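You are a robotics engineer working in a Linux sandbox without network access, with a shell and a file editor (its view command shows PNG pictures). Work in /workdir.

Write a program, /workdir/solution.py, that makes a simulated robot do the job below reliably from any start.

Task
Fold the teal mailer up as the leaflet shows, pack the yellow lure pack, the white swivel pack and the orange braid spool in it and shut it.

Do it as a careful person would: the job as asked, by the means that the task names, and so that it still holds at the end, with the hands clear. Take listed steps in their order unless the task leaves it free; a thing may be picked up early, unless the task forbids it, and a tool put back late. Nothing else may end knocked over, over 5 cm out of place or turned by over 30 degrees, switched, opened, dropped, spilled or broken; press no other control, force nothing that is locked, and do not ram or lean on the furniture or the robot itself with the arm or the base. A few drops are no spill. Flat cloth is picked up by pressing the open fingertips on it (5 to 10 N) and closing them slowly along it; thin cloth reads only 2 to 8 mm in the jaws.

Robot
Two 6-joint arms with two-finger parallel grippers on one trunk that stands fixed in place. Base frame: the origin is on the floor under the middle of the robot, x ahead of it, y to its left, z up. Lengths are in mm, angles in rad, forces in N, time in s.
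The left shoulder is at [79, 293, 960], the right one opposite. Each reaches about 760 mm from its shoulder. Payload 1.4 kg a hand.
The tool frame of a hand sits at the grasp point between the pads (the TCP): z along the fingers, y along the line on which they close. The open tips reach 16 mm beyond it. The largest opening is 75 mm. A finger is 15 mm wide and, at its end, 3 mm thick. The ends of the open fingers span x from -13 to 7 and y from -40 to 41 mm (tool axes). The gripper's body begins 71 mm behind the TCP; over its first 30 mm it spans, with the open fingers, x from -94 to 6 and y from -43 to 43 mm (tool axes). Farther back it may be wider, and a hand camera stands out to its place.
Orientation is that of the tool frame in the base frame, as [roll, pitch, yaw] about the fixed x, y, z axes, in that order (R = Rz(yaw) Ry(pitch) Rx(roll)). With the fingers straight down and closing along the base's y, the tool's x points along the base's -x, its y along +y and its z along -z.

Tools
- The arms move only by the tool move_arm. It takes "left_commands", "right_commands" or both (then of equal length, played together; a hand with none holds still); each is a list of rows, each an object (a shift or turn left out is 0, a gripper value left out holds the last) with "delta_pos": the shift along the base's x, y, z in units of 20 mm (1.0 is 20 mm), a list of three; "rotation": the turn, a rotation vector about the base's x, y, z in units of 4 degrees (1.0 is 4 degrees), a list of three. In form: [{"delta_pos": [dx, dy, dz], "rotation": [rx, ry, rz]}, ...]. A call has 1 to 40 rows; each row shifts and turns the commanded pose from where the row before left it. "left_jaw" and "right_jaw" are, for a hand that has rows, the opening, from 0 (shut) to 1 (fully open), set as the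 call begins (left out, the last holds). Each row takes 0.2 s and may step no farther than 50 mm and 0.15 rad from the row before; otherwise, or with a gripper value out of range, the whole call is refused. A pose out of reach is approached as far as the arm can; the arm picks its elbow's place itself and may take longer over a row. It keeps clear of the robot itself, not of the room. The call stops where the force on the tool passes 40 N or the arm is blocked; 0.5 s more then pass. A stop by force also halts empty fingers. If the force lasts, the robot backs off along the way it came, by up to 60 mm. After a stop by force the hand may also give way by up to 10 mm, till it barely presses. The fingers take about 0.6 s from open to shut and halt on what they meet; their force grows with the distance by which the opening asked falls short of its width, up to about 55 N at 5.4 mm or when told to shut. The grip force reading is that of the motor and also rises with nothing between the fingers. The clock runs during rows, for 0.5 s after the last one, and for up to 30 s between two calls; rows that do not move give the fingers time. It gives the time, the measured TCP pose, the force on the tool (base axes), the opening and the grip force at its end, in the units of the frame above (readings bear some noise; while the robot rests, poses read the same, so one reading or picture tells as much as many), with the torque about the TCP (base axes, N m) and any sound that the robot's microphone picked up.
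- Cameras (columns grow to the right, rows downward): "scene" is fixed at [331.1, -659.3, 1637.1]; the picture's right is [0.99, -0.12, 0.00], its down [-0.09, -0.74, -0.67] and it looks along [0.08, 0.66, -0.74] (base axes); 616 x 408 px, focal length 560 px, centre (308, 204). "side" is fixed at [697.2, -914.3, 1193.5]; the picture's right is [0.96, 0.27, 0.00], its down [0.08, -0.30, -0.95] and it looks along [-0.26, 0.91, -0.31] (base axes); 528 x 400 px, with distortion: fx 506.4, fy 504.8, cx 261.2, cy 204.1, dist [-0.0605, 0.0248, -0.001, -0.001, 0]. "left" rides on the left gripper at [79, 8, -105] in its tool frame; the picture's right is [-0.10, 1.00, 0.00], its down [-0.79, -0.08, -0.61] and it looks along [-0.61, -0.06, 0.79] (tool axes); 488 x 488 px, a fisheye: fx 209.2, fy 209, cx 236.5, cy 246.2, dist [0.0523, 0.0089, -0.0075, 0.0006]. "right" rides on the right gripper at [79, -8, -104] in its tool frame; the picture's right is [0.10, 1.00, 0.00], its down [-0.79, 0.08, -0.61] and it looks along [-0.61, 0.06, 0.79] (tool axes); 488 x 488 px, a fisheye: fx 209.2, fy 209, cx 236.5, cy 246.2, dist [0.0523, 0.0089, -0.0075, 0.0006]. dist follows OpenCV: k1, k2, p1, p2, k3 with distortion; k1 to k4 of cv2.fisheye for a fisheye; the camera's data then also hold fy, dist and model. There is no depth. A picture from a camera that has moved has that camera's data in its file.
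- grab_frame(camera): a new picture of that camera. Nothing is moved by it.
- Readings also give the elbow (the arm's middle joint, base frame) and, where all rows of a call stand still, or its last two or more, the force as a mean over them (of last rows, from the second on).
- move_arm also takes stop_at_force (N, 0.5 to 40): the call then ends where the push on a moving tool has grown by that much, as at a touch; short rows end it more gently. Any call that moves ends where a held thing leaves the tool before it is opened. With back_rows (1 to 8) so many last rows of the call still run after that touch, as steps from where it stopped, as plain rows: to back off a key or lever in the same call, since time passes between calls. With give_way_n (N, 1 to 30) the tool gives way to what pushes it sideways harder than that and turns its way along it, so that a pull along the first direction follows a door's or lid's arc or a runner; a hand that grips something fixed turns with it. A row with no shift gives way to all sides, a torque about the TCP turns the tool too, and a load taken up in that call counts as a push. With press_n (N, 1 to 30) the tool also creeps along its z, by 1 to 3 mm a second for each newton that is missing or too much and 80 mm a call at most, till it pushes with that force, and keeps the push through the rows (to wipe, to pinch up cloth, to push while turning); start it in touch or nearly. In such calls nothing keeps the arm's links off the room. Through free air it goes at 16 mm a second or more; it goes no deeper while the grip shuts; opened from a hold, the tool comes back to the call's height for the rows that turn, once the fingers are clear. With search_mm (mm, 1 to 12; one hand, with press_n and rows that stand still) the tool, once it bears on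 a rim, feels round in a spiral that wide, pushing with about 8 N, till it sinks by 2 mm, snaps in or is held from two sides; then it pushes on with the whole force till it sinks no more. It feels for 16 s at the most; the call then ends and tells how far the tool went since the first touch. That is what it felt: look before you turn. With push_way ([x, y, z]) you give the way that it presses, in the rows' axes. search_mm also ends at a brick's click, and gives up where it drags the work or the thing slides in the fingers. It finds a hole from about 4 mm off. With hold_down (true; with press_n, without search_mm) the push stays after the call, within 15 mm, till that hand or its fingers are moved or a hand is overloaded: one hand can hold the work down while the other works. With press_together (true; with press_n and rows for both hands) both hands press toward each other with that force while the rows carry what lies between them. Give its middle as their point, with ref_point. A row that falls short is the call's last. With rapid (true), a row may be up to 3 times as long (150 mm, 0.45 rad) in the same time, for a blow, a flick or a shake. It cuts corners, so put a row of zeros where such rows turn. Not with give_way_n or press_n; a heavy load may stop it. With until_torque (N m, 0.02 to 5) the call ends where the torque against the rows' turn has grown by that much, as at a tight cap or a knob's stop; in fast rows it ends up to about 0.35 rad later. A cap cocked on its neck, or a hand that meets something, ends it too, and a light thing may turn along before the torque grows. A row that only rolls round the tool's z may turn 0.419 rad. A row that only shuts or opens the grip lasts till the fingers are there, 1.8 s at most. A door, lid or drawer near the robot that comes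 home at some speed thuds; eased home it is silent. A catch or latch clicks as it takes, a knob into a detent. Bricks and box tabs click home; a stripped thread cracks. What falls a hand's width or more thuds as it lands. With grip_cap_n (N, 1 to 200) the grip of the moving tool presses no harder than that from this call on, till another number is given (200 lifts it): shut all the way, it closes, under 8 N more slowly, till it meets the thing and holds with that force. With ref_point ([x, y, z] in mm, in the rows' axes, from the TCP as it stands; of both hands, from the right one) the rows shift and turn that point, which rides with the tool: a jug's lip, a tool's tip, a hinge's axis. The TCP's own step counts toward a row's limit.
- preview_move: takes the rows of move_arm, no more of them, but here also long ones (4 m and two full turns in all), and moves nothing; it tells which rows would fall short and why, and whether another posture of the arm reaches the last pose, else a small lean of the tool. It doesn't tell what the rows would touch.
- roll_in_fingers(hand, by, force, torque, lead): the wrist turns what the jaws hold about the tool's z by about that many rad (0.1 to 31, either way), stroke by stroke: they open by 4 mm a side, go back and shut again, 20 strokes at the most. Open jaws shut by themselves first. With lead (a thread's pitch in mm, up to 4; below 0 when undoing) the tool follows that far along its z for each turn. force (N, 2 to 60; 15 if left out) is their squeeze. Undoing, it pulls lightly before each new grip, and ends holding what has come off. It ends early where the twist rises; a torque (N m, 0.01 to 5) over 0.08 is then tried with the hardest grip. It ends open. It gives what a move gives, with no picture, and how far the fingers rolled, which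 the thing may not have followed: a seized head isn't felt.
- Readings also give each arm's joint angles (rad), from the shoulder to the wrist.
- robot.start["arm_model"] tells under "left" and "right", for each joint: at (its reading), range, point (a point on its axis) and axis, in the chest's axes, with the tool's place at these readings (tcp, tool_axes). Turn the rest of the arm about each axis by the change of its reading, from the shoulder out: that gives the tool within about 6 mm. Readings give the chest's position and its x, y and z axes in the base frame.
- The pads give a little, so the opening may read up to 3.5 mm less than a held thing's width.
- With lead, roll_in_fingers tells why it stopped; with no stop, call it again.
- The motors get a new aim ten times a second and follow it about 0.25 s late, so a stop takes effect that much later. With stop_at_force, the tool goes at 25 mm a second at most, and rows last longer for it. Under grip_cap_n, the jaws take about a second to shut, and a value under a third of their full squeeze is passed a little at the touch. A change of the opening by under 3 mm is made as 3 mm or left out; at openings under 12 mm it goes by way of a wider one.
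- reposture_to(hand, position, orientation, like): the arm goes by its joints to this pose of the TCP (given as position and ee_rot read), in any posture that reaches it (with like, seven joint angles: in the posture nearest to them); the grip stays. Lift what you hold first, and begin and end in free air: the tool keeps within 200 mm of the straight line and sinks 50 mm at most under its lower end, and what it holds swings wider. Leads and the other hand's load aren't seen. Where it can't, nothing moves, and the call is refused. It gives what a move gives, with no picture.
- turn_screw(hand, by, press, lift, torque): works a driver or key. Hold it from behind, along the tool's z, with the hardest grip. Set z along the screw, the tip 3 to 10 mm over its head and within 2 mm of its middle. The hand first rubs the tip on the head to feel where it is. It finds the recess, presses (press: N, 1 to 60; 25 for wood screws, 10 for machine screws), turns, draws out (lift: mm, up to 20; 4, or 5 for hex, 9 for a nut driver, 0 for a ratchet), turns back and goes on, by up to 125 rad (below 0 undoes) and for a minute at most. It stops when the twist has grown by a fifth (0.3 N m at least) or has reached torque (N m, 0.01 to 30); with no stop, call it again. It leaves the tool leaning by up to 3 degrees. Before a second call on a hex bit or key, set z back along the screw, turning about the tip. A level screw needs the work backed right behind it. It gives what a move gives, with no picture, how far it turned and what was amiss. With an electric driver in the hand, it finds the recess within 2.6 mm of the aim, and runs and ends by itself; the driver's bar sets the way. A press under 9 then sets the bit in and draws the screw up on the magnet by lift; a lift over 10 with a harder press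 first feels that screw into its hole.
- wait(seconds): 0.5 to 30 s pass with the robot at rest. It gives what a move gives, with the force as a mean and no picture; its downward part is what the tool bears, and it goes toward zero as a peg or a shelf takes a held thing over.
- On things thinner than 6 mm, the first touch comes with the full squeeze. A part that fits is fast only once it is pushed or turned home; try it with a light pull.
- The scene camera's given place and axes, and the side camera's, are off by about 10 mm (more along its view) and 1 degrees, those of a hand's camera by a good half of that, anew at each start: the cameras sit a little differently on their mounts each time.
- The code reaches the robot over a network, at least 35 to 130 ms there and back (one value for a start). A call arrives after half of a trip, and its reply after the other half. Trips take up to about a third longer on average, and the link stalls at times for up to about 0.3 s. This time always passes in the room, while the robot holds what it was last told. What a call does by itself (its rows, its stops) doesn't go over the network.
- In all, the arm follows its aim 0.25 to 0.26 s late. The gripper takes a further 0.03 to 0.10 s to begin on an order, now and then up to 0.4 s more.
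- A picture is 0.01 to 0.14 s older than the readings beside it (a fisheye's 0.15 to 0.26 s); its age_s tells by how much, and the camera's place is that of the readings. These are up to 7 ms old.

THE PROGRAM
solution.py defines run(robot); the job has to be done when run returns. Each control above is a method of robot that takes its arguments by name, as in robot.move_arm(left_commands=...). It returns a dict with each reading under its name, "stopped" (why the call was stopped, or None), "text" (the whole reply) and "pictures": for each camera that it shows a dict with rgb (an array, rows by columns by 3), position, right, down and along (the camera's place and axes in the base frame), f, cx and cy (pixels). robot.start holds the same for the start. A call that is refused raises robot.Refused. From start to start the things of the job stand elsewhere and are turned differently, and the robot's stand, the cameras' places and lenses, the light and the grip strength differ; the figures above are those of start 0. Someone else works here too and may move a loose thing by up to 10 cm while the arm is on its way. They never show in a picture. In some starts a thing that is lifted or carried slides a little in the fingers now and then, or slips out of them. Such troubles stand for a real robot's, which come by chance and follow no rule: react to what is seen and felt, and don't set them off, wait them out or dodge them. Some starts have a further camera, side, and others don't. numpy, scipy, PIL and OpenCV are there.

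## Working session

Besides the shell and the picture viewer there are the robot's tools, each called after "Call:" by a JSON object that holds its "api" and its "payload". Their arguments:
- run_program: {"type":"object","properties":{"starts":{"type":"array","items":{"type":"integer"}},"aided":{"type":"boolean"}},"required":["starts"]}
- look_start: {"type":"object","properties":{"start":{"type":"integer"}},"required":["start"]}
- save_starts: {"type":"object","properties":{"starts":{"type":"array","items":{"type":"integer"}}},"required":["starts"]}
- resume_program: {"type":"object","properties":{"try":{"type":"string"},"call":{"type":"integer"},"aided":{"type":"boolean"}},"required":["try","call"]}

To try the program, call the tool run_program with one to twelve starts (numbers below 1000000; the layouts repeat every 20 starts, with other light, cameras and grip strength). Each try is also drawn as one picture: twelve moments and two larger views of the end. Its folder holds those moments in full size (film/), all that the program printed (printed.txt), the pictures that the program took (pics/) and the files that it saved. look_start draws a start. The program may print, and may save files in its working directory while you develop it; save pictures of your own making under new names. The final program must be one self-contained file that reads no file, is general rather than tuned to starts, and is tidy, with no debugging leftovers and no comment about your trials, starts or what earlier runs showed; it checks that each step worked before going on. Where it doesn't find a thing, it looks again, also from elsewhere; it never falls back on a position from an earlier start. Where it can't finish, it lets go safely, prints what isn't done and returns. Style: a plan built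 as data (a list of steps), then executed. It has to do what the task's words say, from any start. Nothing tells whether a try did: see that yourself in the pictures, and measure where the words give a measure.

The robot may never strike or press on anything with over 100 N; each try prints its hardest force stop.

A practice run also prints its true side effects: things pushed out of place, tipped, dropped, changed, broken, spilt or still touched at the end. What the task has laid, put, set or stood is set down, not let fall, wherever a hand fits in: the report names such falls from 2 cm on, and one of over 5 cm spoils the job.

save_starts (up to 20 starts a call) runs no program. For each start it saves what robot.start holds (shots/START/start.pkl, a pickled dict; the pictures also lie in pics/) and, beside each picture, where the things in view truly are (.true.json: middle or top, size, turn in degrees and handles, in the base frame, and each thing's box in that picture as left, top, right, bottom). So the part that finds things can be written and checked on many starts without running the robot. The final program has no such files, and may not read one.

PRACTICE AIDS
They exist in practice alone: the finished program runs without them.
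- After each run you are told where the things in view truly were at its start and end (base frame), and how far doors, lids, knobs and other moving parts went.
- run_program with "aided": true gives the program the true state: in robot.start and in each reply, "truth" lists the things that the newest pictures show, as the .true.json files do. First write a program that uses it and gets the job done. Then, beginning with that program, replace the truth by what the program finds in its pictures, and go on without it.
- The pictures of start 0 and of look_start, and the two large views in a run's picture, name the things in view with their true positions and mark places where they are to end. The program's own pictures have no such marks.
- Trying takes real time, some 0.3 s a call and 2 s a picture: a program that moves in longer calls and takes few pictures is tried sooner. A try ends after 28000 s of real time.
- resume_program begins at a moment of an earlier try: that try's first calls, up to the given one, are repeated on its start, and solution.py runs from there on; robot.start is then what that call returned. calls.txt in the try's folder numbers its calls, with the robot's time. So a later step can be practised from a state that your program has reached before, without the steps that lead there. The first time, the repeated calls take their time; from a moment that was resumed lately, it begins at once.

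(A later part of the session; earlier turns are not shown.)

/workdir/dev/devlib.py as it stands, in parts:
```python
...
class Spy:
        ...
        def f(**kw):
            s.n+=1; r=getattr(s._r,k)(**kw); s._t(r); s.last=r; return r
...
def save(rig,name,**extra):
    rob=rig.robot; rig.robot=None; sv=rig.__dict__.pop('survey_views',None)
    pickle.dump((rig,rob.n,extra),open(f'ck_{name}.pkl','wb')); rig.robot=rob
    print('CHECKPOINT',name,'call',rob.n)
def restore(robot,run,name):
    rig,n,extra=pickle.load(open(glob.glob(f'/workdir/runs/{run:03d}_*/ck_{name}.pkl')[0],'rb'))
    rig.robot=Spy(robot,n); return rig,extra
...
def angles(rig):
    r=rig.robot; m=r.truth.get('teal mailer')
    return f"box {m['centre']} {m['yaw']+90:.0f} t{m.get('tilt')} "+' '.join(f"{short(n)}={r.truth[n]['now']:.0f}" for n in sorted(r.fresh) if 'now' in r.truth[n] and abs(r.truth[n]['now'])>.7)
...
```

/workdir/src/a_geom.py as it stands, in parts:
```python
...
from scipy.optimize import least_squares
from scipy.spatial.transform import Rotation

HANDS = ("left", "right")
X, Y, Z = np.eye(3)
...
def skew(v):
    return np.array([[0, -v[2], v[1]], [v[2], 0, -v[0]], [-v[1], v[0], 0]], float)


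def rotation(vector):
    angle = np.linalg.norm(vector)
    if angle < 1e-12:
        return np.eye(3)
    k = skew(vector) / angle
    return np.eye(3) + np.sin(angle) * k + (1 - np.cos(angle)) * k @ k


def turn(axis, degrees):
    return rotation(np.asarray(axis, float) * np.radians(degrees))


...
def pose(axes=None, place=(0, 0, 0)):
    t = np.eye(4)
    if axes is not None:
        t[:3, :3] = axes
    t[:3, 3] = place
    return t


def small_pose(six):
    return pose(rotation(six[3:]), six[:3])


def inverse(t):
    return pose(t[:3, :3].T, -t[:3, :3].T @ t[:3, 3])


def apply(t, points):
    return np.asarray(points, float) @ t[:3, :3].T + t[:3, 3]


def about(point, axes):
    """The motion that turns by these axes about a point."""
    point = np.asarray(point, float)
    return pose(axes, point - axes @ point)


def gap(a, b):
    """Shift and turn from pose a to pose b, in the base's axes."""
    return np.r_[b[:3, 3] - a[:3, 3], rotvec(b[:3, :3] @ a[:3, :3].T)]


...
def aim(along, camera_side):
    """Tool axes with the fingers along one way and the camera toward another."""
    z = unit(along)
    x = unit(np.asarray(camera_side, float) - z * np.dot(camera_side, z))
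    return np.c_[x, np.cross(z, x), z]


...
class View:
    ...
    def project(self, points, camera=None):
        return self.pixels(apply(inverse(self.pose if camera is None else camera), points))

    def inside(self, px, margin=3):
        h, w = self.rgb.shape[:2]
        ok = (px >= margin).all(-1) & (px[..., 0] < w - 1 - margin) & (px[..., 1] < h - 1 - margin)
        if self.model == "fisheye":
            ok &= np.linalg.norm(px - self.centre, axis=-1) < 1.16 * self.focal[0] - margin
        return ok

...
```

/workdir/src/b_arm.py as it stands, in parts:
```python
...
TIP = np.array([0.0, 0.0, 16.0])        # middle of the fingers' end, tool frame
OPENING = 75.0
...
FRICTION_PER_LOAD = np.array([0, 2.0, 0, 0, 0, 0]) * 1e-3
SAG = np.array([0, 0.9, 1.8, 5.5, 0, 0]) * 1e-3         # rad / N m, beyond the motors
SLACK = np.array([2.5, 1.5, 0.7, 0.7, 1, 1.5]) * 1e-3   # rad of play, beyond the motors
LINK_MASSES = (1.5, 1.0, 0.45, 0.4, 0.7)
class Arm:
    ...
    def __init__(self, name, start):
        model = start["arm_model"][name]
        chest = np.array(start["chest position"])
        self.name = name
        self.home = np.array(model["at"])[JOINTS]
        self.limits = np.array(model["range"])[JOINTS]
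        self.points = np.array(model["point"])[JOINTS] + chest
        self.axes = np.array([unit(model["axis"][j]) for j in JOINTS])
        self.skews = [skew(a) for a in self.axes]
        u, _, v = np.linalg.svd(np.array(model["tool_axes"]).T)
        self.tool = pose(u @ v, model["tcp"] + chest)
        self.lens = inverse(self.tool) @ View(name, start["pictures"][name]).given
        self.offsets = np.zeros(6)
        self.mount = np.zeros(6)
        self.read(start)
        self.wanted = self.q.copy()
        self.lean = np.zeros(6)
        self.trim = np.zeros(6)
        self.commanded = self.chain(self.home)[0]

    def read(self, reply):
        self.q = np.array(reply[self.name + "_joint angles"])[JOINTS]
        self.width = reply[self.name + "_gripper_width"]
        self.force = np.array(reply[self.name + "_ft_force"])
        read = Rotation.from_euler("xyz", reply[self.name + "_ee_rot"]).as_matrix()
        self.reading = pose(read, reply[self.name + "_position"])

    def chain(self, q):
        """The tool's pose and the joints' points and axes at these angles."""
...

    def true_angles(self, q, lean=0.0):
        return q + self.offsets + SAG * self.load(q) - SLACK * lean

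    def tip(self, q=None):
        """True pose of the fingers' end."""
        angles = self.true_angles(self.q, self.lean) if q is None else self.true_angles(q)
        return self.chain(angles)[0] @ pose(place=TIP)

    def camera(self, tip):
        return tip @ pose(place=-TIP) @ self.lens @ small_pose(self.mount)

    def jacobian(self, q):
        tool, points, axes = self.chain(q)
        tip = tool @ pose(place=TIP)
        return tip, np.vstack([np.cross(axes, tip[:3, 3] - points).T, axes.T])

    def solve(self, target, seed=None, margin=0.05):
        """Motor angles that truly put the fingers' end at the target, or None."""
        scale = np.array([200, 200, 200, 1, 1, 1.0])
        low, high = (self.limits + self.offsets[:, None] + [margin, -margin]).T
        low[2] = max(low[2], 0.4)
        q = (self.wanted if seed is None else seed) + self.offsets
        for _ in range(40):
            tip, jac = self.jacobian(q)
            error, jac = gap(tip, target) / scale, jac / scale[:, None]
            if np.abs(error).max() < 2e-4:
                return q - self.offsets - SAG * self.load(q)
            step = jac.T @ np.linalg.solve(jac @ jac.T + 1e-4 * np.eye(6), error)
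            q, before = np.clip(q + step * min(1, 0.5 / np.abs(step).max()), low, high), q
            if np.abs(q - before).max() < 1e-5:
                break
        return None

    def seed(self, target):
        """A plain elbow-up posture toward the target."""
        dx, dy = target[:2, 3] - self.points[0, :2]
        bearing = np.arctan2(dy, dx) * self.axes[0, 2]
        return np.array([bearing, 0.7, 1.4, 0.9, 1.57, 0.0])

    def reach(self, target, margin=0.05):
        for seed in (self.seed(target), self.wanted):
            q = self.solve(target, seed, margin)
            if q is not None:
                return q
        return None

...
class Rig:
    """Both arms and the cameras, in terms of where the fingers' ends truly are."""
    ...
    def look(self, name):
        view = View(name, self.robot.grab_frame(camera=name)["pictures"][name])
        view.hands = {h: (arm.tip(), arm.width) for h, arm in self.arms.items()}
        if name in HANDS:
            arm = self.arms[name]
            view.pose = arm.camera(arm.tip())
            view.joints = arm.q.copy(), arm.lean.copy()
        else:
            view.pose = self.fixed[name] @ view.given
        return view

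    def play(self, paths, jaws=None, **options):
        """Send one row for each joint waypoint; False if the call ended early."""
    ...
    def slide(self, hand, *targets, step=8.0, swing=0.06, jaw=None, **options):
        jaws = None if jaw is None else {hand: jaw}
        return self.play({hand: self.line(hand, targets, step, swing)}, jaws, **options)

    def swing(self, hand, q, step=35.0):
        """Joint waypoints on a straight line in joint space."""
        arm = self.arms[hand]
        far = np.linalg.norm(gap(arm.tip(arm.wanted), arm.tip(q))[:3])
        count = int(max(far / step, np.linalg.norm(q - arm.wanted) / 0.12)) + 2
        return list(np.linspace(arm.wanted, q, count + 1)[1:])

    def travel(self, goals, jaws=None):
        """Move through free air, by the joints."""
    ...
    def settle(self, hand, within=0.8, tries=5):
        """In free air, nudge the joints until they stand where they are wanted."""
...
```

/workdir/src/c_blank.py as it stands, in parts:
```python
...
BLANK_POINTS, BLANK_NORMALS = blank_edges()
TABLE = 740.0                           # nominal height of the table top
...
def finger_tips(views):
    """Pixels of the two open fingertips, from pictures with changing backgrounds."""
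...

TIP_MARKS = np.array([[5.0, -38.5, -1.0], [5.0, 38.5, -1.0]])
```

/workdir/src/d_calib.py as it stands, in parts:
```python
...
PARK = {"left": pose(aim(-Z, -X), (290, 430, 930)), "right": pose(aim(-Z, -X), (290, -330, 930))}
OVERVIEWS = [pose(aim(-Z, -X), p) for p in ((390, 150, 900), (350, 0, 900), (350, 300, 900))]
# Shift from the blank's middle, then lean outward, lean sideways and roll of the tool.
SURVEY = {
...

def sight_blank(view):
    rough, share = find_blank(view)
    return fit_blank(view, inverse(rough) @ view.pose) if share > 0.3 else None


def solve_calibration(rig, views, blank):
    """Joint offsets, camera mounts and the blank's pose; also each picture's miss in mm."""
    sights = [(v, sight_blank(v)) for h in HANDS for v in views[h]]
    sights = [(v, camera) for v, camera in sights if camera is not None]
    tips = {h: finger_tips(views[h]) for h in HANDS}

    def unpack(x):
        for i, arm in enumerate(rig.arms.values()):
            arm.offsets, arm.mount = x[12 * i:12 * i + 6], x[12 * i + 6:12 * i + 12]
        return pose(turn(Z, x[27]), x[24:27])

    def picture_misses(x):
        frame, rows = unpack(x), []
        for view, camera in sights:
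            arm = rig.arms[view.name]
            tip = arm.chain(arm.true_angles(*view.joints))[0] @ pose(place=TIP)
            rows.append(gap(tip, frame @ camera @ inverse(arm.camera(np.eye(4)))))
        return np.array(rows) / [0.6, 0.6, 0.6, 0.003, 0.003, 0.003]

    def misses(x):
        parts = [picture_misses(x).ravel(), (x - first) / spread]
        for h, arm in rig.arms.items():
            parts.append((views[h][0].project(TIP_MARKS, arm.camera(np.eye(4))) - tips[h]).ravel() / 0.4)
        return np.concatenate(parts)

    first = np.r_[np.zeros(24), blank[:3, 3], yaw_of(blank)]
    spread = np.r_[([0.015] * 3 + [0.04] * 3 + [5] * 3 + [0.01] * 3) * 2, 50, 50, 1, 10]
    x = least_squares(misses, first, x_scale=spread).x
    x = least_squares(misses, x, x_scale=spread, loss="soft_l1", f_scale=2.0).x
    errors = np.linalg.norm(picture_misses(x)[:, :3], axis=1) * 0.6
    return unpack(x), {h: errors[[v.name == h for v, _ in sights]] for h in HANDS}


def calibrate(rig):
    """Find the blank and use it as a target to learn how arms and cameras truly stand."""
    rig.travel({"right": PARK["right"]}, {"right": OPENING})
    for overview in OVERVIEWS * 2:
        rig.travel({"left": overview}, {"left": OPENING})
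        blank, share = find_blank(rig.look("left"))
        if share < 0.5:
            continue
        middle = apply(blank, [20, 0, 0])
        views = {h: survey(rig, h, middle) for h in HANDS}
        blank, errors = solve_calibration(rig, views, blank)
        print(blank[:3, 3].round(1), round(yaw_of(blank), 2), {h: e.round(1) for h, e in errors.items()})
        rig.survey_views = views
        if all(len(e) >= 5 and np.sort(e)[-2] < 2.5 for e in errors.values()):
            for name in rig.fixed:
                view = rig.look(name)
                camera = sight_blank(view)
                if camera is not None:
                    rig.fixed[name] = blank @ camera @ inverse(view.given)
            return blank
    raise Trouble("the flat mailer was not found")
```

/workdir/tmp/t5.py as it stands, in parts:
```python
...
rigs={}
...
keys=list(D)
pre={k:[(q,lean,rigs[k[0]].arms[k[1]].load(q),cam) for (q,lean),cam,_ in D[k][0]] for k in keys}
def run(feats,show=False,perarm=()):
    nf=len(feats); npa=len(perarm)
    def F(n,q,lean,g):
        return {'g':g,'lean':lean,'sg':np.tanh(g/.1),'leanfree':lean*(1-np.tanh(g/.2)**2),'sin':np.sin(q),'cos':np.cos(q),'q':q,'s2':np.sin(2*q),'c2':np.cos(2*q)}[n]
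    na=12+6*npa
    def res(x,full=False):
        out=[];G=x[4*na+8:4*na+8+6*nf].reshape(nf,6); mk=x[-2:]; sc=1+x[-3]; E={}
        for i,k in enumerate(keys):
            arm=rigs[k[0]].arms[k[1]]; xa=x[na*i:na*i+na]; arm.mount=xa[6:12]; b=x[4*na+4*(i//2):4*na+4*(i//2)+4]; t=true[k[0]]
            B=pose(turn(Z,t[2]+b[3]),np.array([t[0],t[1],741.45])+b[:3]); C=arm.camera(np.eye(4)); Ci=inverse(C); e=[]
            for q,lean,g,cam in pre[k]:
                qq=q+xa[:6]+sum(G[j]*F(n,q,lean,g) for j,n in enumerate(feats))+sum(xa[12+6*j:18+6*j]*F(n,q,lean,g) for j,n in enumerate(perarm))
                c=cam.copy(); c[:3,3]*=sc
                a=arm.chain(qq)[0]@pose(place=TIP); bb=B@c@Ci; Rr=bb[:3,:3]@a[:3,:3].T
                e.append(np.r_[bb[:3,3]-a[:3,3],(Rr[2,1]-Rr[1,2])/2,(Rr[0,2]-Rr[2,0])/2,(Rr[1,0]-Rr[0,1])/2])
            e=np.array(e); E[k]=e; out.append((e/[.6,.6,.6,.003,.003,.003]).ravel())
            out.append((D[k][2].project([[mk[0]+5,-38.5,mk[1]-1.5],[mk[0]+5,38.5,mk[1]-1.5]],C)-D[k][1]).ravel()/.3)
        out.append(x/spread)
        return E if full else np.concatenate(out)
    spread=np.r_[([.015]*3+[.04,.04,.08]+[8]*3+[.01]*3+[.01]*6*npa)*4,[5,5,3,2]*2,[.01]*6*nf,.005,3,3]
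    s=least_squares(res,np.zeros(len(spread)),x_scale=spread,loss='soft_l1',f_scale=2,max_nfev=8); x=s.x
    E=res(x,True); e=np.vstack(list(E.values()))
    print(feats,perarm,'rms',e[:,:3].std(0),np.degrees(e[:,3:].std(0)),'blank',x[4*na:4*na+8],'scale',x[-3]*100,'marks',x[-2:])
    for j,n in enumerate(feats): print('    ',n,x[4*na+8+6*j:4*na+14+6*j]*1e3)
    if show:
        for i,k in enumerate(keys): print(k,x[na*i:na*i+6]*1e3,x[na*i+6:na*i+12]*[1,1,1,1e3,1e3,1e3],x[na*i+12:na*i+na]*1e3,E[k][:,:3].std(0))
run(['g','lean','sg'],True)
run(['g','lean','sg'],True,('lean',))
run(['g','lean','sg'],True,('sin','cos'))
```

```bash
cd /workdir; sed -i '/^run(/d' tmp/t5.py; sed -i 's/^    if show:/    global EE; EE=E\n    if show:/' tmp/t5.py; cat tmp/t5.py > tmp/t6.py; cat >> tmp/t6.py <<'E'
run(['g','lean','sg'])
for k in keys[:1]:
    arm=rigs[k[0]].arms[k[1]]
    for (q,lean,g,cam),e in zip(pre[k],EE[k]):
        T,J=arm.jacobian(q); print(q,e[:3].round(1),np.degrees(e[3:]),(np.linalg.solve(J,e)*1e3).round(0),g[3:5])
E
python3 tmp/t6.py
```

```text
['g', 'lean', 'sg'] () rms [0.93 1.04 1.13] [0.28 0.26 0.31] blank [-0.19 -0.98  0.29  0.59  4.38 -0.41  0.62  0.69] scale 0.04040017742597206 marks [ 0.02 -0.41]
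     g [ 0.    0.58  0.1   0.52 -0.45  0.  ]
     lean [-2.43 -0.78  0.21 -0.91 -0.81 -1.18]
     sg [-0.   -1.4  -0.48  1.63 -0.44  0.  ]
[ 0.67 -0.16  2.64 -0.13  1.59  0.62] [ 0.1  0.9 -2. ] [ 0.65 -0.38  0.04] [ 6.  4.  4. -6. 14. -5.] [ 1.2  -0.01]
[ 0.97  0.66  1.45  1.37  1.97 -1.27] [ 1.8 -0.6 -0.6] [ 0.35 -0.01  0.37] [ -3.  15. -19.  11.   2.   5.] [-0.43 -0.23]
[ 0.4  -0.28  2.51  0.27  1.25  0.2 ] [-0.8 -0.3 -1.4] [ 0.35 -0.35  0.13] [ 9. -5.  9. -9. 13.  4.] [1.01 0.16]
[ 0.96  0.74  1.46  1.15  2.04 -0.04] [1.8 0.8 0.1] [ 0.13 -0.02  0.19] [-5.  4. -6.  3.  2. -1.] [-0.23 -0.28]
[ 0.46  0.25  1.89  0.7   1.27 -0.38] [ 0.3 -0.6 -0. ] [ 0.18 -0.46  0.22] [ 5. -4.  6. -9.  9.  6.] [0.56 0.18]
[0.22 0.36 1.78 0.84 1.32 0.99] [-0.4 -0.4  0.3] [0.39 0.02 0.16] [ 4. -2. -1.  3.  8.  6.] [0.33 0.15]
[-0.06  0.28  2.02  0.85  0.75 -1.58] [-0.2 -2.1  1.1] [-0.37 -0.28  0.14] [  3.  -8.   9. -11.  -7.   8.] [0.07 0.46]
[ 1.1   0.88  1.4   1.24  2.24 -0.48] [ 2.3 -0.  -0.6] [0.58 0.11 0.27] [ -5.  17. -22.  16.   3.   1.] [-0.45 -0.36]
[ 0.87  0.38  1.78  0.82  1.85 -0.62] [ 0.6 -0.5 -0.7] [ 0.21 -0.04 -0.09] [ 1.  5. -4.  1.  3. -1.] [ 0.34 -0.17]
[-0.02 -0.21  2.54  0.53  1.51 -0.07] [-1.5 -1.3  0.3] [-0.11 -0.27 -0.04] [  4. -12.   9.  -1.  -1.   4.] [0.53 0.04]
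[ 0.22 -0.14  2.43  0.59  0.96 -0.93] [-0.6 -1.6 -1.6] [-0.1  -0.29  0.38] [  8.  -7.  14. -23.   3.  17.] [0.47 0.35]
[ 0.67 -0.56  2.72  0.27  1.86 -0.24] [-0.5  0.5 -1.4] [ 0.37 -0.17 -0.23] [ 4. -0.  7. -6.  6. -4.] [ 1.08 -0.14]
[ 0.02  0.32  2.16  0.35  0.72 -1.21] [-0.9 -1.9  0.9] [-0.11 -0.16  0.21] [  5.  -9.  11. -16.   1.  14.] [0.5  0.45]
[-0.35  0.4   2.01  0.77  0.99  0.55] [ 0.  -1.6  1.3] [-0.18 -0.39  0.16] [ 2. -9.  9. -8. -5.  6.] [0.03 0.34]
[ 0.44 -0.32  2.69  0.21  1.85 -1.09] [ 0.2 -0.5  0.1] [-0.13  0.1  -0.38] [-3. -2. -0.  1. -7. -7.] [ 0.9  -0.15]
[ 0.98  0.73  1.48  1.17  1.95 -0.29] [2.3 0.2 0.4] [0.16 0.03 0.28] [ -5.   8. -14.   9.   1.  -0.] [-0.27 -0.22]
[ 0.75  0.82  1.3   1.34  2.01 -0.65] [1.5 0.2 0.5] [-0.05  0.13  0.33] [ -4.   6. -14.   9.  -2.   1.] [-0.4  -0.25]
[0.51 0.68 1.29 1.22 2.07 1.31] [-0.8 -1.8  0.3] [ 0.51 -0.2   0.06] [ 8.  4. -7.  9.  9. 11.] [-0.  -0.3]
[-0.31  0.18  2.43 -0.07  0.66 -0.1 ] [-0.7 -2.1  1.1] [-0.26 -0.32  0.22] [  4.  -9.  14. -23.  -1.  16.] [0.82 0.41]
[ 0.04 -0.34  2.8  -0.04  1.07 -1.66] [-0.7 -0.3 -0.9] [-0.25  0.12 -0.15] [-3.  2.  2. -2. -7. -2.] [1.06 0.23]
[-0.42  0.52  1.78  1.06  0.85  0.64] [-0.2 -1.3  0.9] [-0.18 -0.42  0.18] [  1.  -8.  11. -10.  -7.   3.] [-0.23  0.41]
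[0.61 0.15 1.98 1.2  1.94 1.56] [ 0.1 -2.5  0.5] [ 0.61 -0.15  0.21] [ 13.  12. -13.  13.   7.  20.] [-0.2  -0.22]
[0.74 0.29 2.   0.56 1.81 0.62] [1.1 1.3 0.5] [ 0.44 -0.28  0.03] [-0.  0. -2.  3.  9. -2.] [ 0.53 -0.15]
[ 0.05  0.32  1.87  1.15  1.14 -1.37] [ 0.5 -1.3  0.3] [-0.45 -0.38  0.07] [-1. -5.  5. -6. -8. -1.] [-0.21  0.26]
[ 0.55 -0.03  2.33  0.21  1.67  0.33] [-0.6  0.7 -0.6] [ 0.27 -0.18 -0.04] [ 2. -2.  5. -3.  5. -2.] [ 1.01 -0.05]
[0.06 0.2  1.94 1.03 1.52 0.41] [-0.1 -1.2  1.2] [-0.06 -0.19 -0.03] [ 3. -5.  0.  1. -1.  3.] [0.05 0.03]
[-0.06 -0.41  2.65  0.47  1.53  0.53] [-1.1 -2.5  0.7] [-0.04 -0.18 -0.01] [ 13. -11.   4.   4.   4.  12.] [0.74 0.03]
[-0.17 -0.33  2.62  0.52  1.37  0.26] [-1.4 -2.5  0.6] [ 0.03 -0.24 -0.02] [ 12. -16.   8.   1.   4.  11.] [0.6  0.12]
[ 0.26  0.06  2.18  0.72  1.32 -0.15] [-0.1 -0.   0.7] [ 0.07 -0.27  0.17] [ 2. -6.  3. -2.  3.  4.] [0.37 0.16]
[0.37 0.72 1.33 0.99 1.34 1.18] [0.5 1.1 0.4] [ 0.57 -0.22  0.17] [ 1. -2. -2.  3. 11.  3.] [0.24 0.14]
[0.88 0.52 1.74 0.76 2.3  1.58] [ 1.   1.1 -2.2] [ 1.07 -0.14  0.21] [  2.  17. -13.  13.  14.   5.] [ 0.26 -0.41]
[-0.17  0.3   2.17  0.25  0.73 -0.86] [-0.3 -1.8  0.8] [-0.29 -0.41  0.06] [  3.  -7.  12. -18.  -4.   9.] [0.64 0.43]
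[ 0.73  0.14  2.09  0.98  1.63 -1.36] [ 1.4 -0.8  0.2] [0.18 0.3  0.04] [ -2.  11. -13.   8.  -1.  -1.] [-0.02 -0.04]
[0.97 0.49 1.69 1.38 2.23 1.41] [ 0.5 -0.7 -0.1] [ 0.61 -0.36  0.3 ] [  4.  13. -13.  14.   7.  16.] [-0.51 -0.35]
[0.56 0.61 1.28 1.15 1.65 0.62] [0.8 0.8 1.4] [ 0.31 -0.21  0.06] [ 0.  1. -7.  6.  7.  1.] [ 0.25 -0.05]
[0.95 0.46 1.62 0.98 1.81 0.35] [ 0.5  0.8 -0.2] [ 0.27 -0.21 -0.11] [ 1.  1.  1.  0.  6. -2.] [ 0.22 -0.15]
```

```bash
cd /workdir; python3 - <<'E'
s=open('tmp/t5.py').read()
s=s.replace("na=12+6*npa","na=18+6*npa").replace("xa[12+6*j:18+6*j]","xa[18+6*j:24+6*j]").replace("+[.01]*3+[.01]*6*npa","+[.01]*3+[3]*3+[.01]*3+[.01]*6*npa")
s=s.replace("a=arm.chain(qq)[0]@","a=pose(place=arm.points[0])@small_pose(xa[12:18])@pose(place=-arm.points[0])@arm.chain(qq)[0]@").replace("x[na*i+12:na*i+na]*1e3","x[na*i+12:na*i+18]*[1,1,1,1e3,1e3,1e3],x[na*i+18:na*i+na]*1e3").replace("[5,5,3,2]*2","[.5,.5,.3,.3]*2")
open('tmp/t6.py','w').write(s+"\nrun(['g','lean','sg'],True)\nrun(['g','lean','sg'],True,('lean',))\n")
E
python3 tmp/t6.py
```

```text
['g', 'lean', 'sg'] () rms [1.09 1.21 0.91] [0.34 0.33 0.24] blank [-0.01 -0.04  0.    0.09  0.1  -0.03  0.01  0.13] scale 0.027556296405923112 marks [ 0.04 -0.46]
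     g [ 0.    0.6   0.7   0.41 -0.45 -0.  ]
     lean [-2.67 -0.82  0.08 -0.96 -0.65 -1.51]
     sg [ 0.   -1.67 -0.06  1.9  -0.13 -0.  ]
(8, 'left') [ -2.53   0.5    0.52  -1.58  -8.97 -25.12] [-1.14  3.48  7.85 -4.22 -0.28  0.58] [ 0.92  0.26 -0.08  1.13 -2.62  1.12] [] [0.6  0.87 0.75]
(8, 'right') [   4.06   -0.64   -5.44  -14.72    8.   -101.97] [  0.09  -5.57 -11.87  -2.81  -1.34  -2.9 ] [-0.56  1.06 -0.16 -2.86 -3.61  1.8 ] [] [1.45 1.21 1.1 ]
(6, 'left') [ -2.82  -1.24   2.54 -16.28 -17.49  17.69] [-3.47 -0.    1.09 -0.61  2.36  2.43] [-1.07  1.13 -0.25  2.28 -3.02  1.25] [] [0.75 0.65 0.85]
(6, 'right') [  8.34  -2.38   2.25 -37.59   3.53 -34.22] [ 2.13 -5.32 -4.67 -3.26 -0.19 -1.17] [-2.48  0.07 -0.64 -1.46 -3.23  3.71] [] [0.95 1.39 0.89]
['g', 'lean', 'sg'] ('lean',) rms [1.06 1.14 0.89] [0.34 0.33 0.24] blank [-0.01 -0.04  0.    0.09  0.1  -0.03  0.01  0.13] scale 0.025948916647632228 marks [ 0.03 -0.47]
     g [-0.    0.61  0.67  0.38 -0.47 -0.  ]
     lean [-2.23 -0.63  0.15 -0.69 -0.48 -1.18]
     sg [ 0.   -1.7   0.01  1.81 -0.15 -0.  ]
(8, 'left') [ -2.46   0.83   0.3   -2.06  -9.24 -24.97] [-1.06  3.54  7.74 -4.23 -0.14  0.65] [ 0.81  0.29 -0.08  1.28 -2.33  1.09] [-1.59 -0.39  0.62 -0.1   0.94 -0.43] [0.57 0.77 0.73]
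(8, 'right') [   4.14   -0.41   -5.48  -14.85    8.12 -101.71] [  0.02  -5.44 -11.87  -2.95  -1.36  -2.9 ] [-0.58  1.03 -0.16 -2.94 -3.56  1.84] [-1.5  -0.73  0.14 -0.29 -0.82 -0.06] [1.31 1.28 1.12]
(6, 'left') [ -2.78  -1.51   2.67 -15.9  -17.39  17.82] [-3.47 -0.01  1.14 -0.66  2.37  2.43] [-1.05  1.12 -0.25  2.09 -3.09  1.24] [-0.15  0.54 -0.07 -0.15 -0.64 -0.31] [0.72 0.63 0.8 ]
(6, 'right') [  8.14  -2.73   2.53 -37.14   3.59 -34.36] [ 2.15 -5.47 -4.57 -3.18 -0.2  -1.19] [-2.46  0.1  -0.62 -1.27 -3.35  3.62] [ 1.01 -0.05 -0.54 -0.15  0.03 -0.37] [1.06 1.2  0.86]
```

```bash
cd /workdir; python3 - <<'E'
s=open('tmp/t6.py').read()
s=s.replace("s=least_squares(res,np.zeros(len(spread)),x_scale=spread,loss='soft_l1',f_scale=2,max_nfev=8); x=s.x","""x=np.zeros(len(spread))
    for it in range(3):
        r0=res(x); J=np.array([(res(x+1e-3*spread*np.eye(len(x))[i])-r0)/1e-3 for i in range(len(x))]).T
        x=x-spread*np.linalg.lstsq(J,r0,rcond=None)[0]""")
s=s[:s.index("\nrun([")]
open('tmp/t6.py','w').write(s+"\nrun(['g','lean','sg'],True)\n")
E
python3 tmp/t6.py
```

```text
['g', 'lean', 'sg'] () rms [0.45 0.48 0.45] [0.1  0.09 0.08] blank [-0.   -0.12  0.01  0.41  0.31 -0.04  0.02  0.51] scale 0.07829616450696347 marks [ 1.46 -2.76]
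     g [ 0.    0.72  0.67  3.72  1.66 -0.03]
     lean [-2.72 -1.09 -0.17 -0.41 -1.48 -1.17]
     sg [ 0.    2.71 -1.98  2.9   1.98 -0.33]
(8, 'left') [ -5.08   5.91   4.11   0.12 -11.73 -26.52] [-1.53  2.92  7.5  -9.6   2.38 -1.25] [  2.11  -1.27  -0.53  -0.25 -16.54   2.26] [] [0.41 0.61 0.52]
(8, 'right') [  -2.99    2.75   -6.98  -12.25   -1.54 -121.74] [  1.14  -5.65 -13.19  -9.88  -8.57   0.93] [ -1.98   5.64  -0.5   -0.84 -11.09  -1.33] [] [0.55 0.36 0.41]
(6, 'left') [ -6.73   1.22   2.93 -18.97 -22.21  15.59] [-4.29  0.07  2.1   2.21  8.23  2.69] [ -3.     0.56  -0.49   0.98 -13.74   2.99] [] [0.43 0.53 0.36]
(6, 'right') [  0.26  -3.78  -4.53 -38.64  -2.84 -48.1 ] [ 1.79 -6.11 -3.14 -5.92  2.96  2.21] [-8.13  0.88 -1.07 -4.36 -8.37  0.12] [] [0.38 0.34 0.48]
```

```bash
cd /workdir; sed -i '$d' tmp/t6.py; sed -i 's/+\[3\]\*3+\[.01\]\*3+/+BS+/' tmp/t6.py; cat tmp/t6.py > tmp/t7.py; cat >> tmp/t7.py <<'E'
BS=[1e-3]*3+[1e-5]*3
run(['g','lean','sg'],True)
BS=[1e-3]*3+[1e-2]*3
run(['g','lean','sg'],True)
BS=[3]*3+[1e-5]*3
run(['g','lean','sg'],True)
E
python3 tmp/t7.py
```

```text
['g', 'lean', 'sg'] () rms [0.77 0.66 0.87] [0.23 0.12 0.17] blank [-0.42  0.85  0.    0.79  5.35  1.66  0.04  1.  ] scale 0.4277597167305062 marks [ 1.89 -3.22]
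     g [ 0.    0.71 -0.57  4.48 -8.81 -0.05]
     lean [-2.78 -1.05 -0.03 -0.54 -1.77 -1.15]
     sg [-0.    0.15 -2.02  2.25  1.6  -0.45]
(8, 'left') [ -9.96  -3.44   5.37   2.21  -8.8  -22.18] [-1.81  2.89  7.24 -8.43  2.98  1.72] [ 0. -0.  0.  0. -0.  0.] [] [0.69 0.7  0.76]
(8, 'right') [   7.34    9.05  -17.31   -5.8     4.27 -120.22] [  1.33  -5.87 -13.22  -9.44  -8.57  -2.59] [-0.  0. -0. -0. -0.  0.] [] [1.13 0.52 0.96]
(6, 'left') [-18.18  -4.39   5.86 -17.27 -19.08  17.23] [-4.38  0.11  1.27  1.87  7.12  6.81] [-0. -0.  0.  0. -0.  0.] [] [0.51 0.64 0.8 ]
(6, 'right') [  8.52  -0.89   1.55 -40.87   3.26 -47.3 ] [ 1.53 -5.94 -4.2  -5.54  6.2  -1.72] [-0. -0. -0. -0. -0.  0.] [] [0.62 0.49 0.93]
['g', 'lean', 'sg'] () rms [0.64 0.58 0.52] [0.13 0.11 0.11] blank [-0.84  0.91 -0.05  0.77  4.69  1.58 -0.01  0.96] scale 0.22139252104773322 marks [ 1.59 -2.64]
     g [ 0.    0.46  0.31  3.68  0.56 -0.04]
     lean [-2.98 -1.07  0.07 -0.22 -1.68 -1.17]
     sg [ 0.    6.34 -3.42  2.92  1.92 -0.37]
(8, 'left') [ -6.65   6.72   3.41   0.16 -12.32 -23.77] [-1.72  2.74  7.65 -9.25  3.61 -1.06] [  0.    -0.    -0.     0.4  -15.97   2.95] [] [0.62 0.63 0.6 ]
(8, 'right') [   5.27   12.5   -18.46   -7.92   -2.44 -117.44] [  1.43  -5.95 -12.43  -8.88 -10.41   1.13] [ -0.     0.     0.    -1.12 -14.26   2.34] [] [0.94 0.48 0.52]
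(6, 'left') [-11.85   0.13   5.82 -19.84 -22.75  15.69] [-4.35  0.01  1.78  2.09  8.6   2.47] [ -0.     0.     0.     2.04 -13.16   5.27] [] [0.42 0.55 0.39]
(6, 'right') [  6.13  -5.1    1.54 -41.93  -2.82 -46.96] [ 1.77 -6.12 -3.51 -6.09  3.3   1.84] [-0.   -0.   -0.   -5.27 -7.91  2.72] [] [0.45 0.39 0.53]
['g', 'lean', 'sg'] () rms [0.55 0.56 0.82] [0.21 0.11 0.15] blank [ 0.   -0.13  0.02  0.43  0.34 -0.05  0.03  0.53] scale 0.18573922481396668 marks [ 1.66 -3.36]
     g [-0.    1.04  0.14  4.1  -7.11 -0.04]
     lean [-2.51 -1.03 -0.29 -0.81 -1.57 -1.2 ]
     sg [-0.   -5.02 -0.52  2.26  1.4  -0.42]
(8, 'left') [ -8.01  -3.4    8.52  -2.24  -8.2  -25.6 ] [-1.6   3.08  7.2  -8.91  1.87  0.91] [ 1.95 -1.52  0.43  0.   -0.    0.  ] [] [0.5  0.66 0.76]
(8, 'right') [  -4.91   -1.81   -6.73   -7.62    3.73 -124.61] [  1.06  -5.29 -14.05 -10.01  -7.25  -1.58] [-2.07  6.36 -2.09 -0.   -0.   -0.  ] [] [0.66 0.44 0.81]
(6, 'left') [-10.61  -3.54   3.27 -17.79 -18.75  16.83] [-4.31  0.18  1.74  1.84  6.99  6.47] [-3.43  0.35 -0.24  0.   -0.    0.  ] [] [0.54 0.63 0.78]
(6, 'right') [ -0.56  -2.56  -6.23 -34.82   2.99 -48.62] [ 1.53 -5.77 -3.82 -5.23  5.92 -1.3 ] [-8.71  1.34 -2.37 -0.   -0.   -0.  ] [] [0.48 0.46 0.91]
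```

```bash
cd /workdir; python3 - <<'E'
s=open('src/b_arm.py').read()
s=s.replace("SAG = np.array([0, 0.9, 1.8, 5.5, 0, 0]) * 1e-3         # rad / N m, beyond the motors\nSLACK = np.array([2.5, 1.5, 0.7, 0.7, 1, 1.5]) * 1e-3   # rad of play, beyond the motors",
"SAG = np.array([0, 0.7, 0.7, 3.7, 1.7, 0]) * 1e-3       # rad / N m, beyond the motors\nHANG = np.array([0, 0, 0, 2.9, 2.0, 0]) * 1e-3          # rad of play that the load takes up\nSLACK = np.array([2.7, 1.1, 0.2, 0.4, 1.5, 1.2]) * 1e-3  # rad of play that motion takes up")
s=s.replace("""        self.mount = np.zeros(6)
""","""        self.mount = np.eye(4)
        self.stand = np.eye(4)
""")
s=s.replace("""    def true_angles(self, q, lean=0.0):
        return q + self.offsets + SAG * self.load(q) - SLACK * lean
""","""    def droop(self, q, lean=0.0):
        load = self.load(q)
        return SAG * load + HANG * np.tanh(load / 0.1) - SLACK * lean
""")
s=s.replace("""        angles = self.true_angles(self.q, self.lean) if q is None else self.true_angles(q)
        return self.chain(angles)[0] @ pose(place=TIP)""","""        angles = self.q + self.droop(self.q, self.lean) if q is None else q + self.droop(q)
        return self.stand @ self.chain(angles + self.offsets)[0] @ pose(place=TIP)""")
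s=s.replace("self.lens @ small_pose(self.mount)","self.lens @ self.mount")
s=s.replace("""        q = (self.wanted if seed is None else seed) + self.offsets
""","""        q = (self.wanted if seed is None else seed) + self.offsets
        target = inverse(self.stand) @ target
""")
s=s.replace("return q - self.offsets - SAG * self.load(q)","return q - self.offsets - self.droop(q - self.offsets)")
s=s.replace("view.joints = arm.q.copy(), arm.lean.copy()","view.joints = arm.q + arm.droop(arm.q, arm.lean)")
open('src/b_arm.py','w').write(s)
s=open('src/c_blank.py').read()
s=s.replace("TIP_MARKS = np.array([[5.0, -38.5, -1.0], [5.0, 38.5, -1.0]])","TIP_MARKS = np.array([[6.5, -38.5, -4.3], [6.5, 38.5, -4.3]])")
open('src/c_blank.py','w').write(s)
s=open('src/d_calib.py').read()
a=s.index('# Shift from'); b=s.index('def sight_blank')
s=s[:a]+'''SURVEY_PICTURES = 16
HAND_CORNERS = np.array([[0, 40, 0], [0, -40, 0], [-110, 60, -80], [-110, -60, -80], [95, 0, -120]])


def survey_postures(arm, blank, view):
    """Postures over the blank that see it well and together pin down every unknown."""
    low, high = np.array([[-50, -130, 80, -50, -45, -100], [130, 150, 130, 15, 45, 100]], float)
    if arm.name == "right":
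        low[1], high[1] = -200, 40
    found = []
    for *shift, outward, sideways, roll in low + (high - low) * qmc.Halton(6, scramble=False).random(300):
        place = blank[:3, 3] + shift
        dx, dy = place[:2] - arm.points[0, :2]
        target = pose(turn(Z, np.degrees(np.arctan2(dy, dx))) @ turn(Y, outward) @ turn(X, sideways)
                      @ turn(Z, roll) @ aim(-Z, -X), place)
        px = view.project(apply(blank, BLANK_POINTS), arm.camera(target))
        corners = apply(target, HAND_CORNERS)
        if ((view.inside(px) & (px[:, 1] < 270)).mean() < 0.6 or corners[:, 2].min() < TABLE + 55
                or corners[:, 0].min() < 210 or corners[:, 0].max() > 610):
            continue
        q = arm.solve(target, arm.seed(target), 0.15)
        if q is not None and q[2] < 2.2:
            tip, jac = arm.jacobian(q)
            rigid = np.block([[np.eye(3), -skew(tip[:3, 3] - arm.points[0])], [np.zeros((3, 3)), np.eye(3)]])
            rows = np.hstack([jac, np.kron(np.eye(2), tip[:3, :3]), rigid]) * ARM_SPREAD / POSE_NOISE[:, None]
            found.append((q, rows.T @ rows))
    known, chosen = np.eye(len(ARM_SPREAD)), []
    for _ in range(min(SURVEY_PICTURES, len(found))):
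        q, gain = found.pop(int(np.argmax([np.linalg.slogdet(known + g)[1] for _, g in found])))
        known += gain
        chosen.append(q)
    tour = [arm.wanted]
    while chosen:
        tour.append(chosen.pop(int(np.argmin([np.linalg.norm(q - tour[-1]) for q in chosen]))))
    return tour[1:]


def survey(rig, hand, blank):
    """Pictures of the flat blank from postures that exercise every joint."""
    arm, views = rig.arms[hand], []
    for q in survey_postures(arm, blank, rig.look(hand)):
        path = rig.swing(hand, q)
        if min(apply(arm.tip(w), HAND_CORNERS)[:, 2].min() for w in path) > TABLE + 45:
            if rig.play({hand: path + [q] * 2}, {hand: OPENING}):
                views.append(rig.look(hand))
    rig.travel({hand: PARK[hand]})
    return views


'''+s[b:]
s=s.replace("SURVEY_PICTURES = 16\n","""SURVEY_PICTURES = 16
# How far joint zeros, the camera's mount and the arm's stand are apt to be off.
ARM_SPREAD = np.array([0.01] * 3 + [0.03, 0.03, 0.08] + [7] * 3 + [0.008] * 3 + [4] * 3 + [0.01] * 3)
POSE_NOISE = np.array([0.5] * 3 + [0.0018] * 3)
""")
a=s.index('def solve_calibration'); b=s.index('def calibrate')
s=s[:a]+'''def solve_calibration(rig, views, blank):
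    """Learn the arms' unknowns; returns the blank's pose and each picture's miss in mm."""
    sights = {h: [(v, sight_blank(v)) for v in views[h]] for h in HANDS}
    sights = {h: [(v.joints, camera) for v, camera in s if camera is not None] for h, s in sights.items()}
    if min(len(s) for s in sights.values()) < 8:
        return blank, None
    tips = {h: finger_tips(views[h]) for h in HANDS}

    def pose_misses(hand, x, frame):
        arm = rig.arms[hand]
        arm.offsets, arm.mount = x[:6], small_pose(x[6:12])
        arm.stand = pose(place=x[12:15]) @ about(arm.points[0], rotation(x[15:]))
        back = inverse(arm.camera(np.eye(4)))
        return np.array([gap(arm.stand @ arm.chain(q + arm.offsets)[0] @ pose(place=TIP), frame @ camera @ back)
                         for q, camera in sights[hand]])

    def unpack(x):
        frame = pose(place=[x[36], x[37], 0]) @ blank @ pose(turn(Z, x[38]))
        return frame, {h: pose_misses(h, x[18 * i:18 * i + 18], frame) for i, h in enumerate(HANDS)}

    def misses(scaled):
        found = unpack(scaled * spread)[1]
        parts = [scaled]
        for h, arm in rig.arms.items():
            parts.append((found[h] / POSE_NOISE * weights[h][:, None]).ravel())
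            parts.append((views[h][0].project(TIP_MARKS, arm.camera(np.eye(4))) - tips[h]).ravel() / 0.3)
        return np.concatenate(parts)

    spread = np.r_[ARM_SPREAD, ARM_SPREAD, 50, 50, 10]
    scaled = np.zeros(len(spread))
    weights = {h: np.ones(len(sights[h])) for h in HANDS}
    for _ in range(6):
        now = misses(scaled)
        slopes = np.array([(misses(scaled + 1e-4 * e) - now) / 1e-4 for e in np.eye(len(scaled))])
        scaled = scaled - np.linalg.lstsq(slopes.T, now, rcond=None)[0]
        frame, found = unpack(scaled * spread)
        weights = {h: 1 / np.sqrt(1 + ((f / POSE_NOISE) ** 2).mean(1) / 6) for h, f in found.items()}
    return frame, {h: np.linalg.norm(f[:, :3], axis=1) for h, f in found.items()}


'''+s[b:]
s=s.replace("""        middle = apply(blank, [20, 0, 0])
        views = {h: survey(rig, h, middle) for h in HANDS}""","""        views = {h: survey(rig, h, blank) for h in HANDS}""")
s=s.replace("{h: e.round(1) for h, e in errors.items()})","errors and {h: (len(e), e.mean().round(2), e.max().round(2)) for h, e in errors.items()})")
s=s.replace("if all(len(e) >= 5 and np.sort(e)[-2] < 2.5 for e in errors.values()):","if errors and all(np.sort(e)[-2] < 2.0 for e in errors.values()):")
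open('src/d_calib.py','w').write(s)
s=open('src/a_geom.py').read()
s=s.replace("from scipy.spatial.transform import Rotation\n","from scipy.spatial.transform import Rotation\nfrom scipy.stats import qmc\n")
open('src/a_geom.py','w').write(s)
E
cat > solution.py <<'E'
import sys; sys.path.insert(0,'/workdir/dev')
from devlib import *
def run(robot):
    rig=Rig(Spy(robot)); B=calibrate(rig)
    for h in HANDS:
        print(h,rig.arms[h].offsets*1e3,gap(np.eye(4),rig.arms[h].mount)*[1,1,1,1e3,1e3,1e3])
    save(rig,'cal',B=B)
    for h,P in (('left',[330,430,0]),('right',[300,-90,0])):
      arm=rig.arms[h]
      for jaw,along,cam in ((0,-Z,-X),(75,-Z,-X),(0,[.5,0,-1],-X),(0,[.5,0,-.5],-Y if h=='left' else Y)):
        R=aim(along,cam); T=pose(R,np.add(P,[0,0,TABLE]))
        if arm.reach(T) is None: print('no'); continue
        rig.travel({h:pose(place=[0,0,50])@T},{h:jaw}); rig.slide(h,pose(place=[0,0,10])@T); o=[rig.settle(h)]
        for z in (4,2,0,-2,-4,-8,-12,-16):
            rig.slide(h,pose(place=[0,0,z])@T); o.append(f'{z}:{arm.tip()[2,3]-TABLE:.1f}/{arm.force[2]:.0f}')
        print(h,jaw,*o, (arm.wanted-arm.q)*1e3)
        rig.slide(h,pose(place=[0,0,50])@T,step=20)
      rig.travel({h:PARK[h]})
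E
```

```text
(no output)
```

Call:
{"api": "run_program", "payload": {"starts": [8], "aided": true}}

```text
start 8: the program ran to its end; ended at 224 s after 171 calls; force stops 0; side effects: none; picture: runs/007_start8/film.png
truly, at the start (base frame, mm): teal mailer middle [347.0, 160.0, 741.0], turned -90.0 degrees; yellow lure pack middle [494.0, -191.0, 762.0], turned -89.0 degrees; teal mailer inside top [351.0, 160.0, 743.0], turned -90.0 degrees; white swivel pack middle [354.0, -203.0, 761.0], turned -89.0 degrees; orange braid spool middle [426.0, -172.0, 761.0], turned -89.0 degrees; teal mailer right inner wall middle [348.0, -27.0, 741.0], turned to 0.0 degrees (shut 90.0, open 0.0); teal mailer front wall middle [264.0, 160.0, 741.0], turned to 0.0 degrees (shut 90.0, open 0.0); teal mailer right wall top middle [348.0, 5.0, 741.0], turned to 0.0 degrees (shut 90.0, open 0.0); order board middle [426.0, -192.0, 746.0], turned -89.0 degrees; teal mailer right front ear middle [266.0, 46.0, 741.0], turned to -0.0 degrees (shut 90.0, open 0.0); teal mailer right outer wall middle [348.0, 37.0, 741.0], turned to -0.0 degrees (shut 90.0, open 0.0); teal mailer back wall middle [430.0, 160.0, 741.0], turned to -0.0 degrees (shut 90.0, open 0.0); teal mailer left front ear middle [265.0, 273.0, 741.0], turned to -0.0 degrees (shut 90.0, open 0.0); teal mailer left outer wall middle [347.0, 282.0, 741.0], turned to -0.0 degrees (shut 90.0, open 0.0); teal mailer right back ear middle [429.0, 47.0, 741.0], turned to 0.0 degrees (shut 90.0, open 0.0); teal mailer left wall top middle [346.0, 315.0, 741.0], turned to 0.0 degrees (shut 90.0, open 0.0)
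truly, at the end (base frame, mm): teal mailer middle [347.0, 160.0, 742.0], turned -90.0 degrees; yellow lure pack middle [494.0, -191.0, 762.0], turned -89.0 degrees; teal mailer inside top [351.0, 160.0, 743.0], turned -90.0 degrees; white swivel pack middle [354.0, -203.0, 761.0], turned -89.0 degrees; orange braid spool middle [426.0, -172.0, 761.0], turned -89.0 degrees; teal mailer left inner wall middle [346.0, 347.0, 742.0], turned to -0.0 degrees (shut 90.0, open 0.0); teal mailer left wall top middle [347.0, 315.0, 742.0], turned to -0.0 degrees (shut 90.0, open 0.0); teal mailer left outer wall middle [347.0, 282.0, 742.0], turned to -0.0 degrees (shut 90.0, open 0.0); teal mailer left front ear middle [265.0, 273.0, 742.0], turned to 0.0 degrees (shut 90.0, open 0.0); order board middle [426.0, -192.0, 746.0], turned -89.0 degrees; teal mailer left back ear middle [428.0, 274.0, 742.0], turned to -0.0 degrees (shut 90.0, open 0.0); teal mailer front wall middle [264.0, 160.0, 742.0], turned to 0.1 degrees (shut 90.0, open 0.0); teal mailer left lid wing middle [512.0, 264.0, 742.0], turned to -0.0 degrees (shut 90.0, open 0.0); teal mailer back wall middle [430.0, 160.0, 742.0], turned to -0.0 degrees (shut 90.0, open 0.0); teal mailer right inner wall middle [348.0, -27.0, 742.0], turned to 0.0 degrees (shut 90.0, open 0.0); teal mailer right wall top middle [348.0, 5.0, 742.0], turned to -0.0 degrees (shut 90.0, open 0.0)
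truly, parts that move: teal mailer right inner wall turns from 90 (shut) to 0 (open) degrees: 0 at the start, 0 to 0 on the way, 0 at the end; teal mailer front wall turns from 90 (shut) to 0 (open) degrees: 0 at the start, 0 to 0.1 on the way, 0.1 at the end; teal mailer right wall top turns from 90 (shut) to 0 (open) degrees: 0 at the start, 0 to 0 on the way, -0 at the end; teal mailer right front ear turns from 90 (shut) to 0 (open) degrees: -0 at the start, -0 to -0 on the way, 0 at the end; teal mailer right outer wall turns from 90 (shut) to 0 (open) degrees: -0 at the start, -0 to -0 on the way, 0 at the end; teal mailer back wall turns from 90 (shut) to 0 (open) degrees: -0 at the start, -0 to -0 on the way, -0 at the end; teal mailer left front ear turns from 90 (shut) to 0 (open) degrees: -0 at the start, -0 to -0 on the way, 0 at the end; teal mailer left outer wall turns from 90 (shut) to 0 (open) degrees: -0 at the start, -0 to -0 on the way, -0 at the end
  -7.5   0. ]
CHECKPOINT cal call 71
left 0 [-2.9 -0.5 -0.6] 4:3.9/1 2:1.5/1 0:-0.0/2 -2:-1.3/3 -4:-1.3/5 -8:-1.4/9 -12:-2.0/10 -16:-2.1/13 [  2.9  44.4  -3.2 -39.3   2.   -3.7]
left 75 [-0.4 -0.  -0.3] 4:3.9/1 2:1.3/1 0:-0.2/1 -2:-1.4/3 -4:-1.4/5 -8:-1.7/7 -12:-1.7/11 -16:-2.3/14 [ -0.1  39.4   3.8 -43.3  -3.   -3.7]
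left 0 [-0.6  0.3  0. ] 4:2.7/1 2:1.4/2 0:1.5/7 -2:1.5/9 -4:1.0/12 -8:0.9/21 -12:0.5/28 -16:-1.3/31 [  1.9  71.2   3.9 -96.6  -0.7   9.3]
left 0 [-0.  -0.2  0.4] 4:2.9/2 2:1.8/2 0:0.3/2 -2:0.2/5 -4:-0.1/4 -8:-0.1/9 -12:-0.8/13 -16:-1.2/16 [25.3 30.8 -7.9  4.7 68.7  9.2]
right 0 [ 0.1  0.6 -0.5] 4:4.6/1 2:1.8/1 0:0.0/1 -2:-0.4/4 -4:-0.4/7 -8:-1.3/9 -12:-1.3/10 -16:-1.6/14 [ -0.2  43.1  -0.8 -37.4  -2.   -7.1]
right 75 [-0.3  0.4 -0.6] 4:5.2/1 2:2.4/2 0:2.3/4 -2:2.4/4 -4:1.8/6 -8:1.9/9 -12:0.9/12 -16:0.6/14 [  4.8  47.1   1.2 -48.4  14.   -7.1]
The arm was stopped: ["right hand out of reach, approached as far as the arm can: row 1 (row 1: the arm would meet the robot's body; short by 14.0 mm and 0.017 rad)"]
The arm was stopped: ["right hand out of reach, approached as far as the arm can: row 1 (row 1: the arm would meet the robot's body; short by 13.0 mm and 0.017 rad)"]
The arm was stopped: ["right hand out of reach, approached as far as the arm can: row 1 (row 1: the arm would meet the robot's body; short by 13.0 mm and 0.017 rad)"]
The arm was stopped: ["right hand out of reach, approached as far as the arm can: row 1 (row 1: the arm would meet the robot's body; short by 13.0 mm and 0.017 rad)"]
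The arm was stopped: ["right hand out of reach, approached as far as the arm can: row 1 (row 1: the arm would meet the robot's body; short by 13.0 mm and 0.017 rad)"]
The arm was stopped: ["right hand out of reach, approached as far as the arm can: row 1 (row 1: the arm would meet the robot's body; short by 12.0 mm and 0.017 rad)"]
The arm was stopped: ["right hand out of reach, approached as far as the arm can: row 1 (row 1: the arm would meet the robot's body; short by 13.0 mm and 0.017 rad)"]
The arm was stopped: ["right hand out of reach, approached as far as the arm can: row 1 (row 1: the arm would meet the robot's body; short by 13.0 mm and 0.017 rad)"]
The arm was stopped: ["right hand out of reach, approached as far as the arm can: row 1 (row 1: the arm would meet the robot's body; short by 13.0 mm and 0.017 rad)"]
right 0 [0. 0. 0.] 4:47.7/-0 2:47.7/0 0:47.7/-0 -2:47.7/-0 -4:47.7/-1 -8:47.4/-1 -12:47.5/-1 -16:47.5/-0 [0. 0. 0. 0. 0. 0.]
no
```

```bash
cd /workdir; cat > solution.py <<'E'
import sys; sys.path.insert(0,'/workdir/dev')
from devlib import *
def run(robot):
    rig,ex=restore(robot,7,'cal'); B=ex['B']; B=B@pose(place=[0,0,-1.5])
    def T(p,along,cam): return B@pose(aim(along,cam),p)
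    L=rig.arms['left']; Rr=rig.arms['right']
    rig.travel({'right':T([0,-30,60],[0,.45,-1],-Y)},{'right':0})
    rig.slide('right',T([0,-30,10],[0,.45,-1],-Y)); rig.settle('right'); rig.slide('right',T([0,-30,-6],[0,.45,-1],-Y)); print('hold',Rr.force)
    for tilt in (0,25,45):
        al=[0,-np.sin(np.radians(tilt)),-np.cos(np.radians(tilt))]
        rig.travel({'left':T([0,226,50],al,-X)},{'left':0}); rig.slide('left',T([0,226,8],al,-X)); rig.settle('left'); rig.look('left')
        for v,z in ((226,-2),(218,-2),(212,-2),(206,-2),(200,-2),(200,4),(200,12),(198,20),(196,30)):
            rig.slide('left',T([0,v,z],al,-X),step=4)
            print(tilt,v,z,(inverse(B)@L.tip())[:3,3],L.force,angles(rig))
        rig.look('left'); rig.look('scene')
        rig.slide('left',T([0,235,40],al,-X)); print(angles(rig))
E
```

```text
(no output)
```

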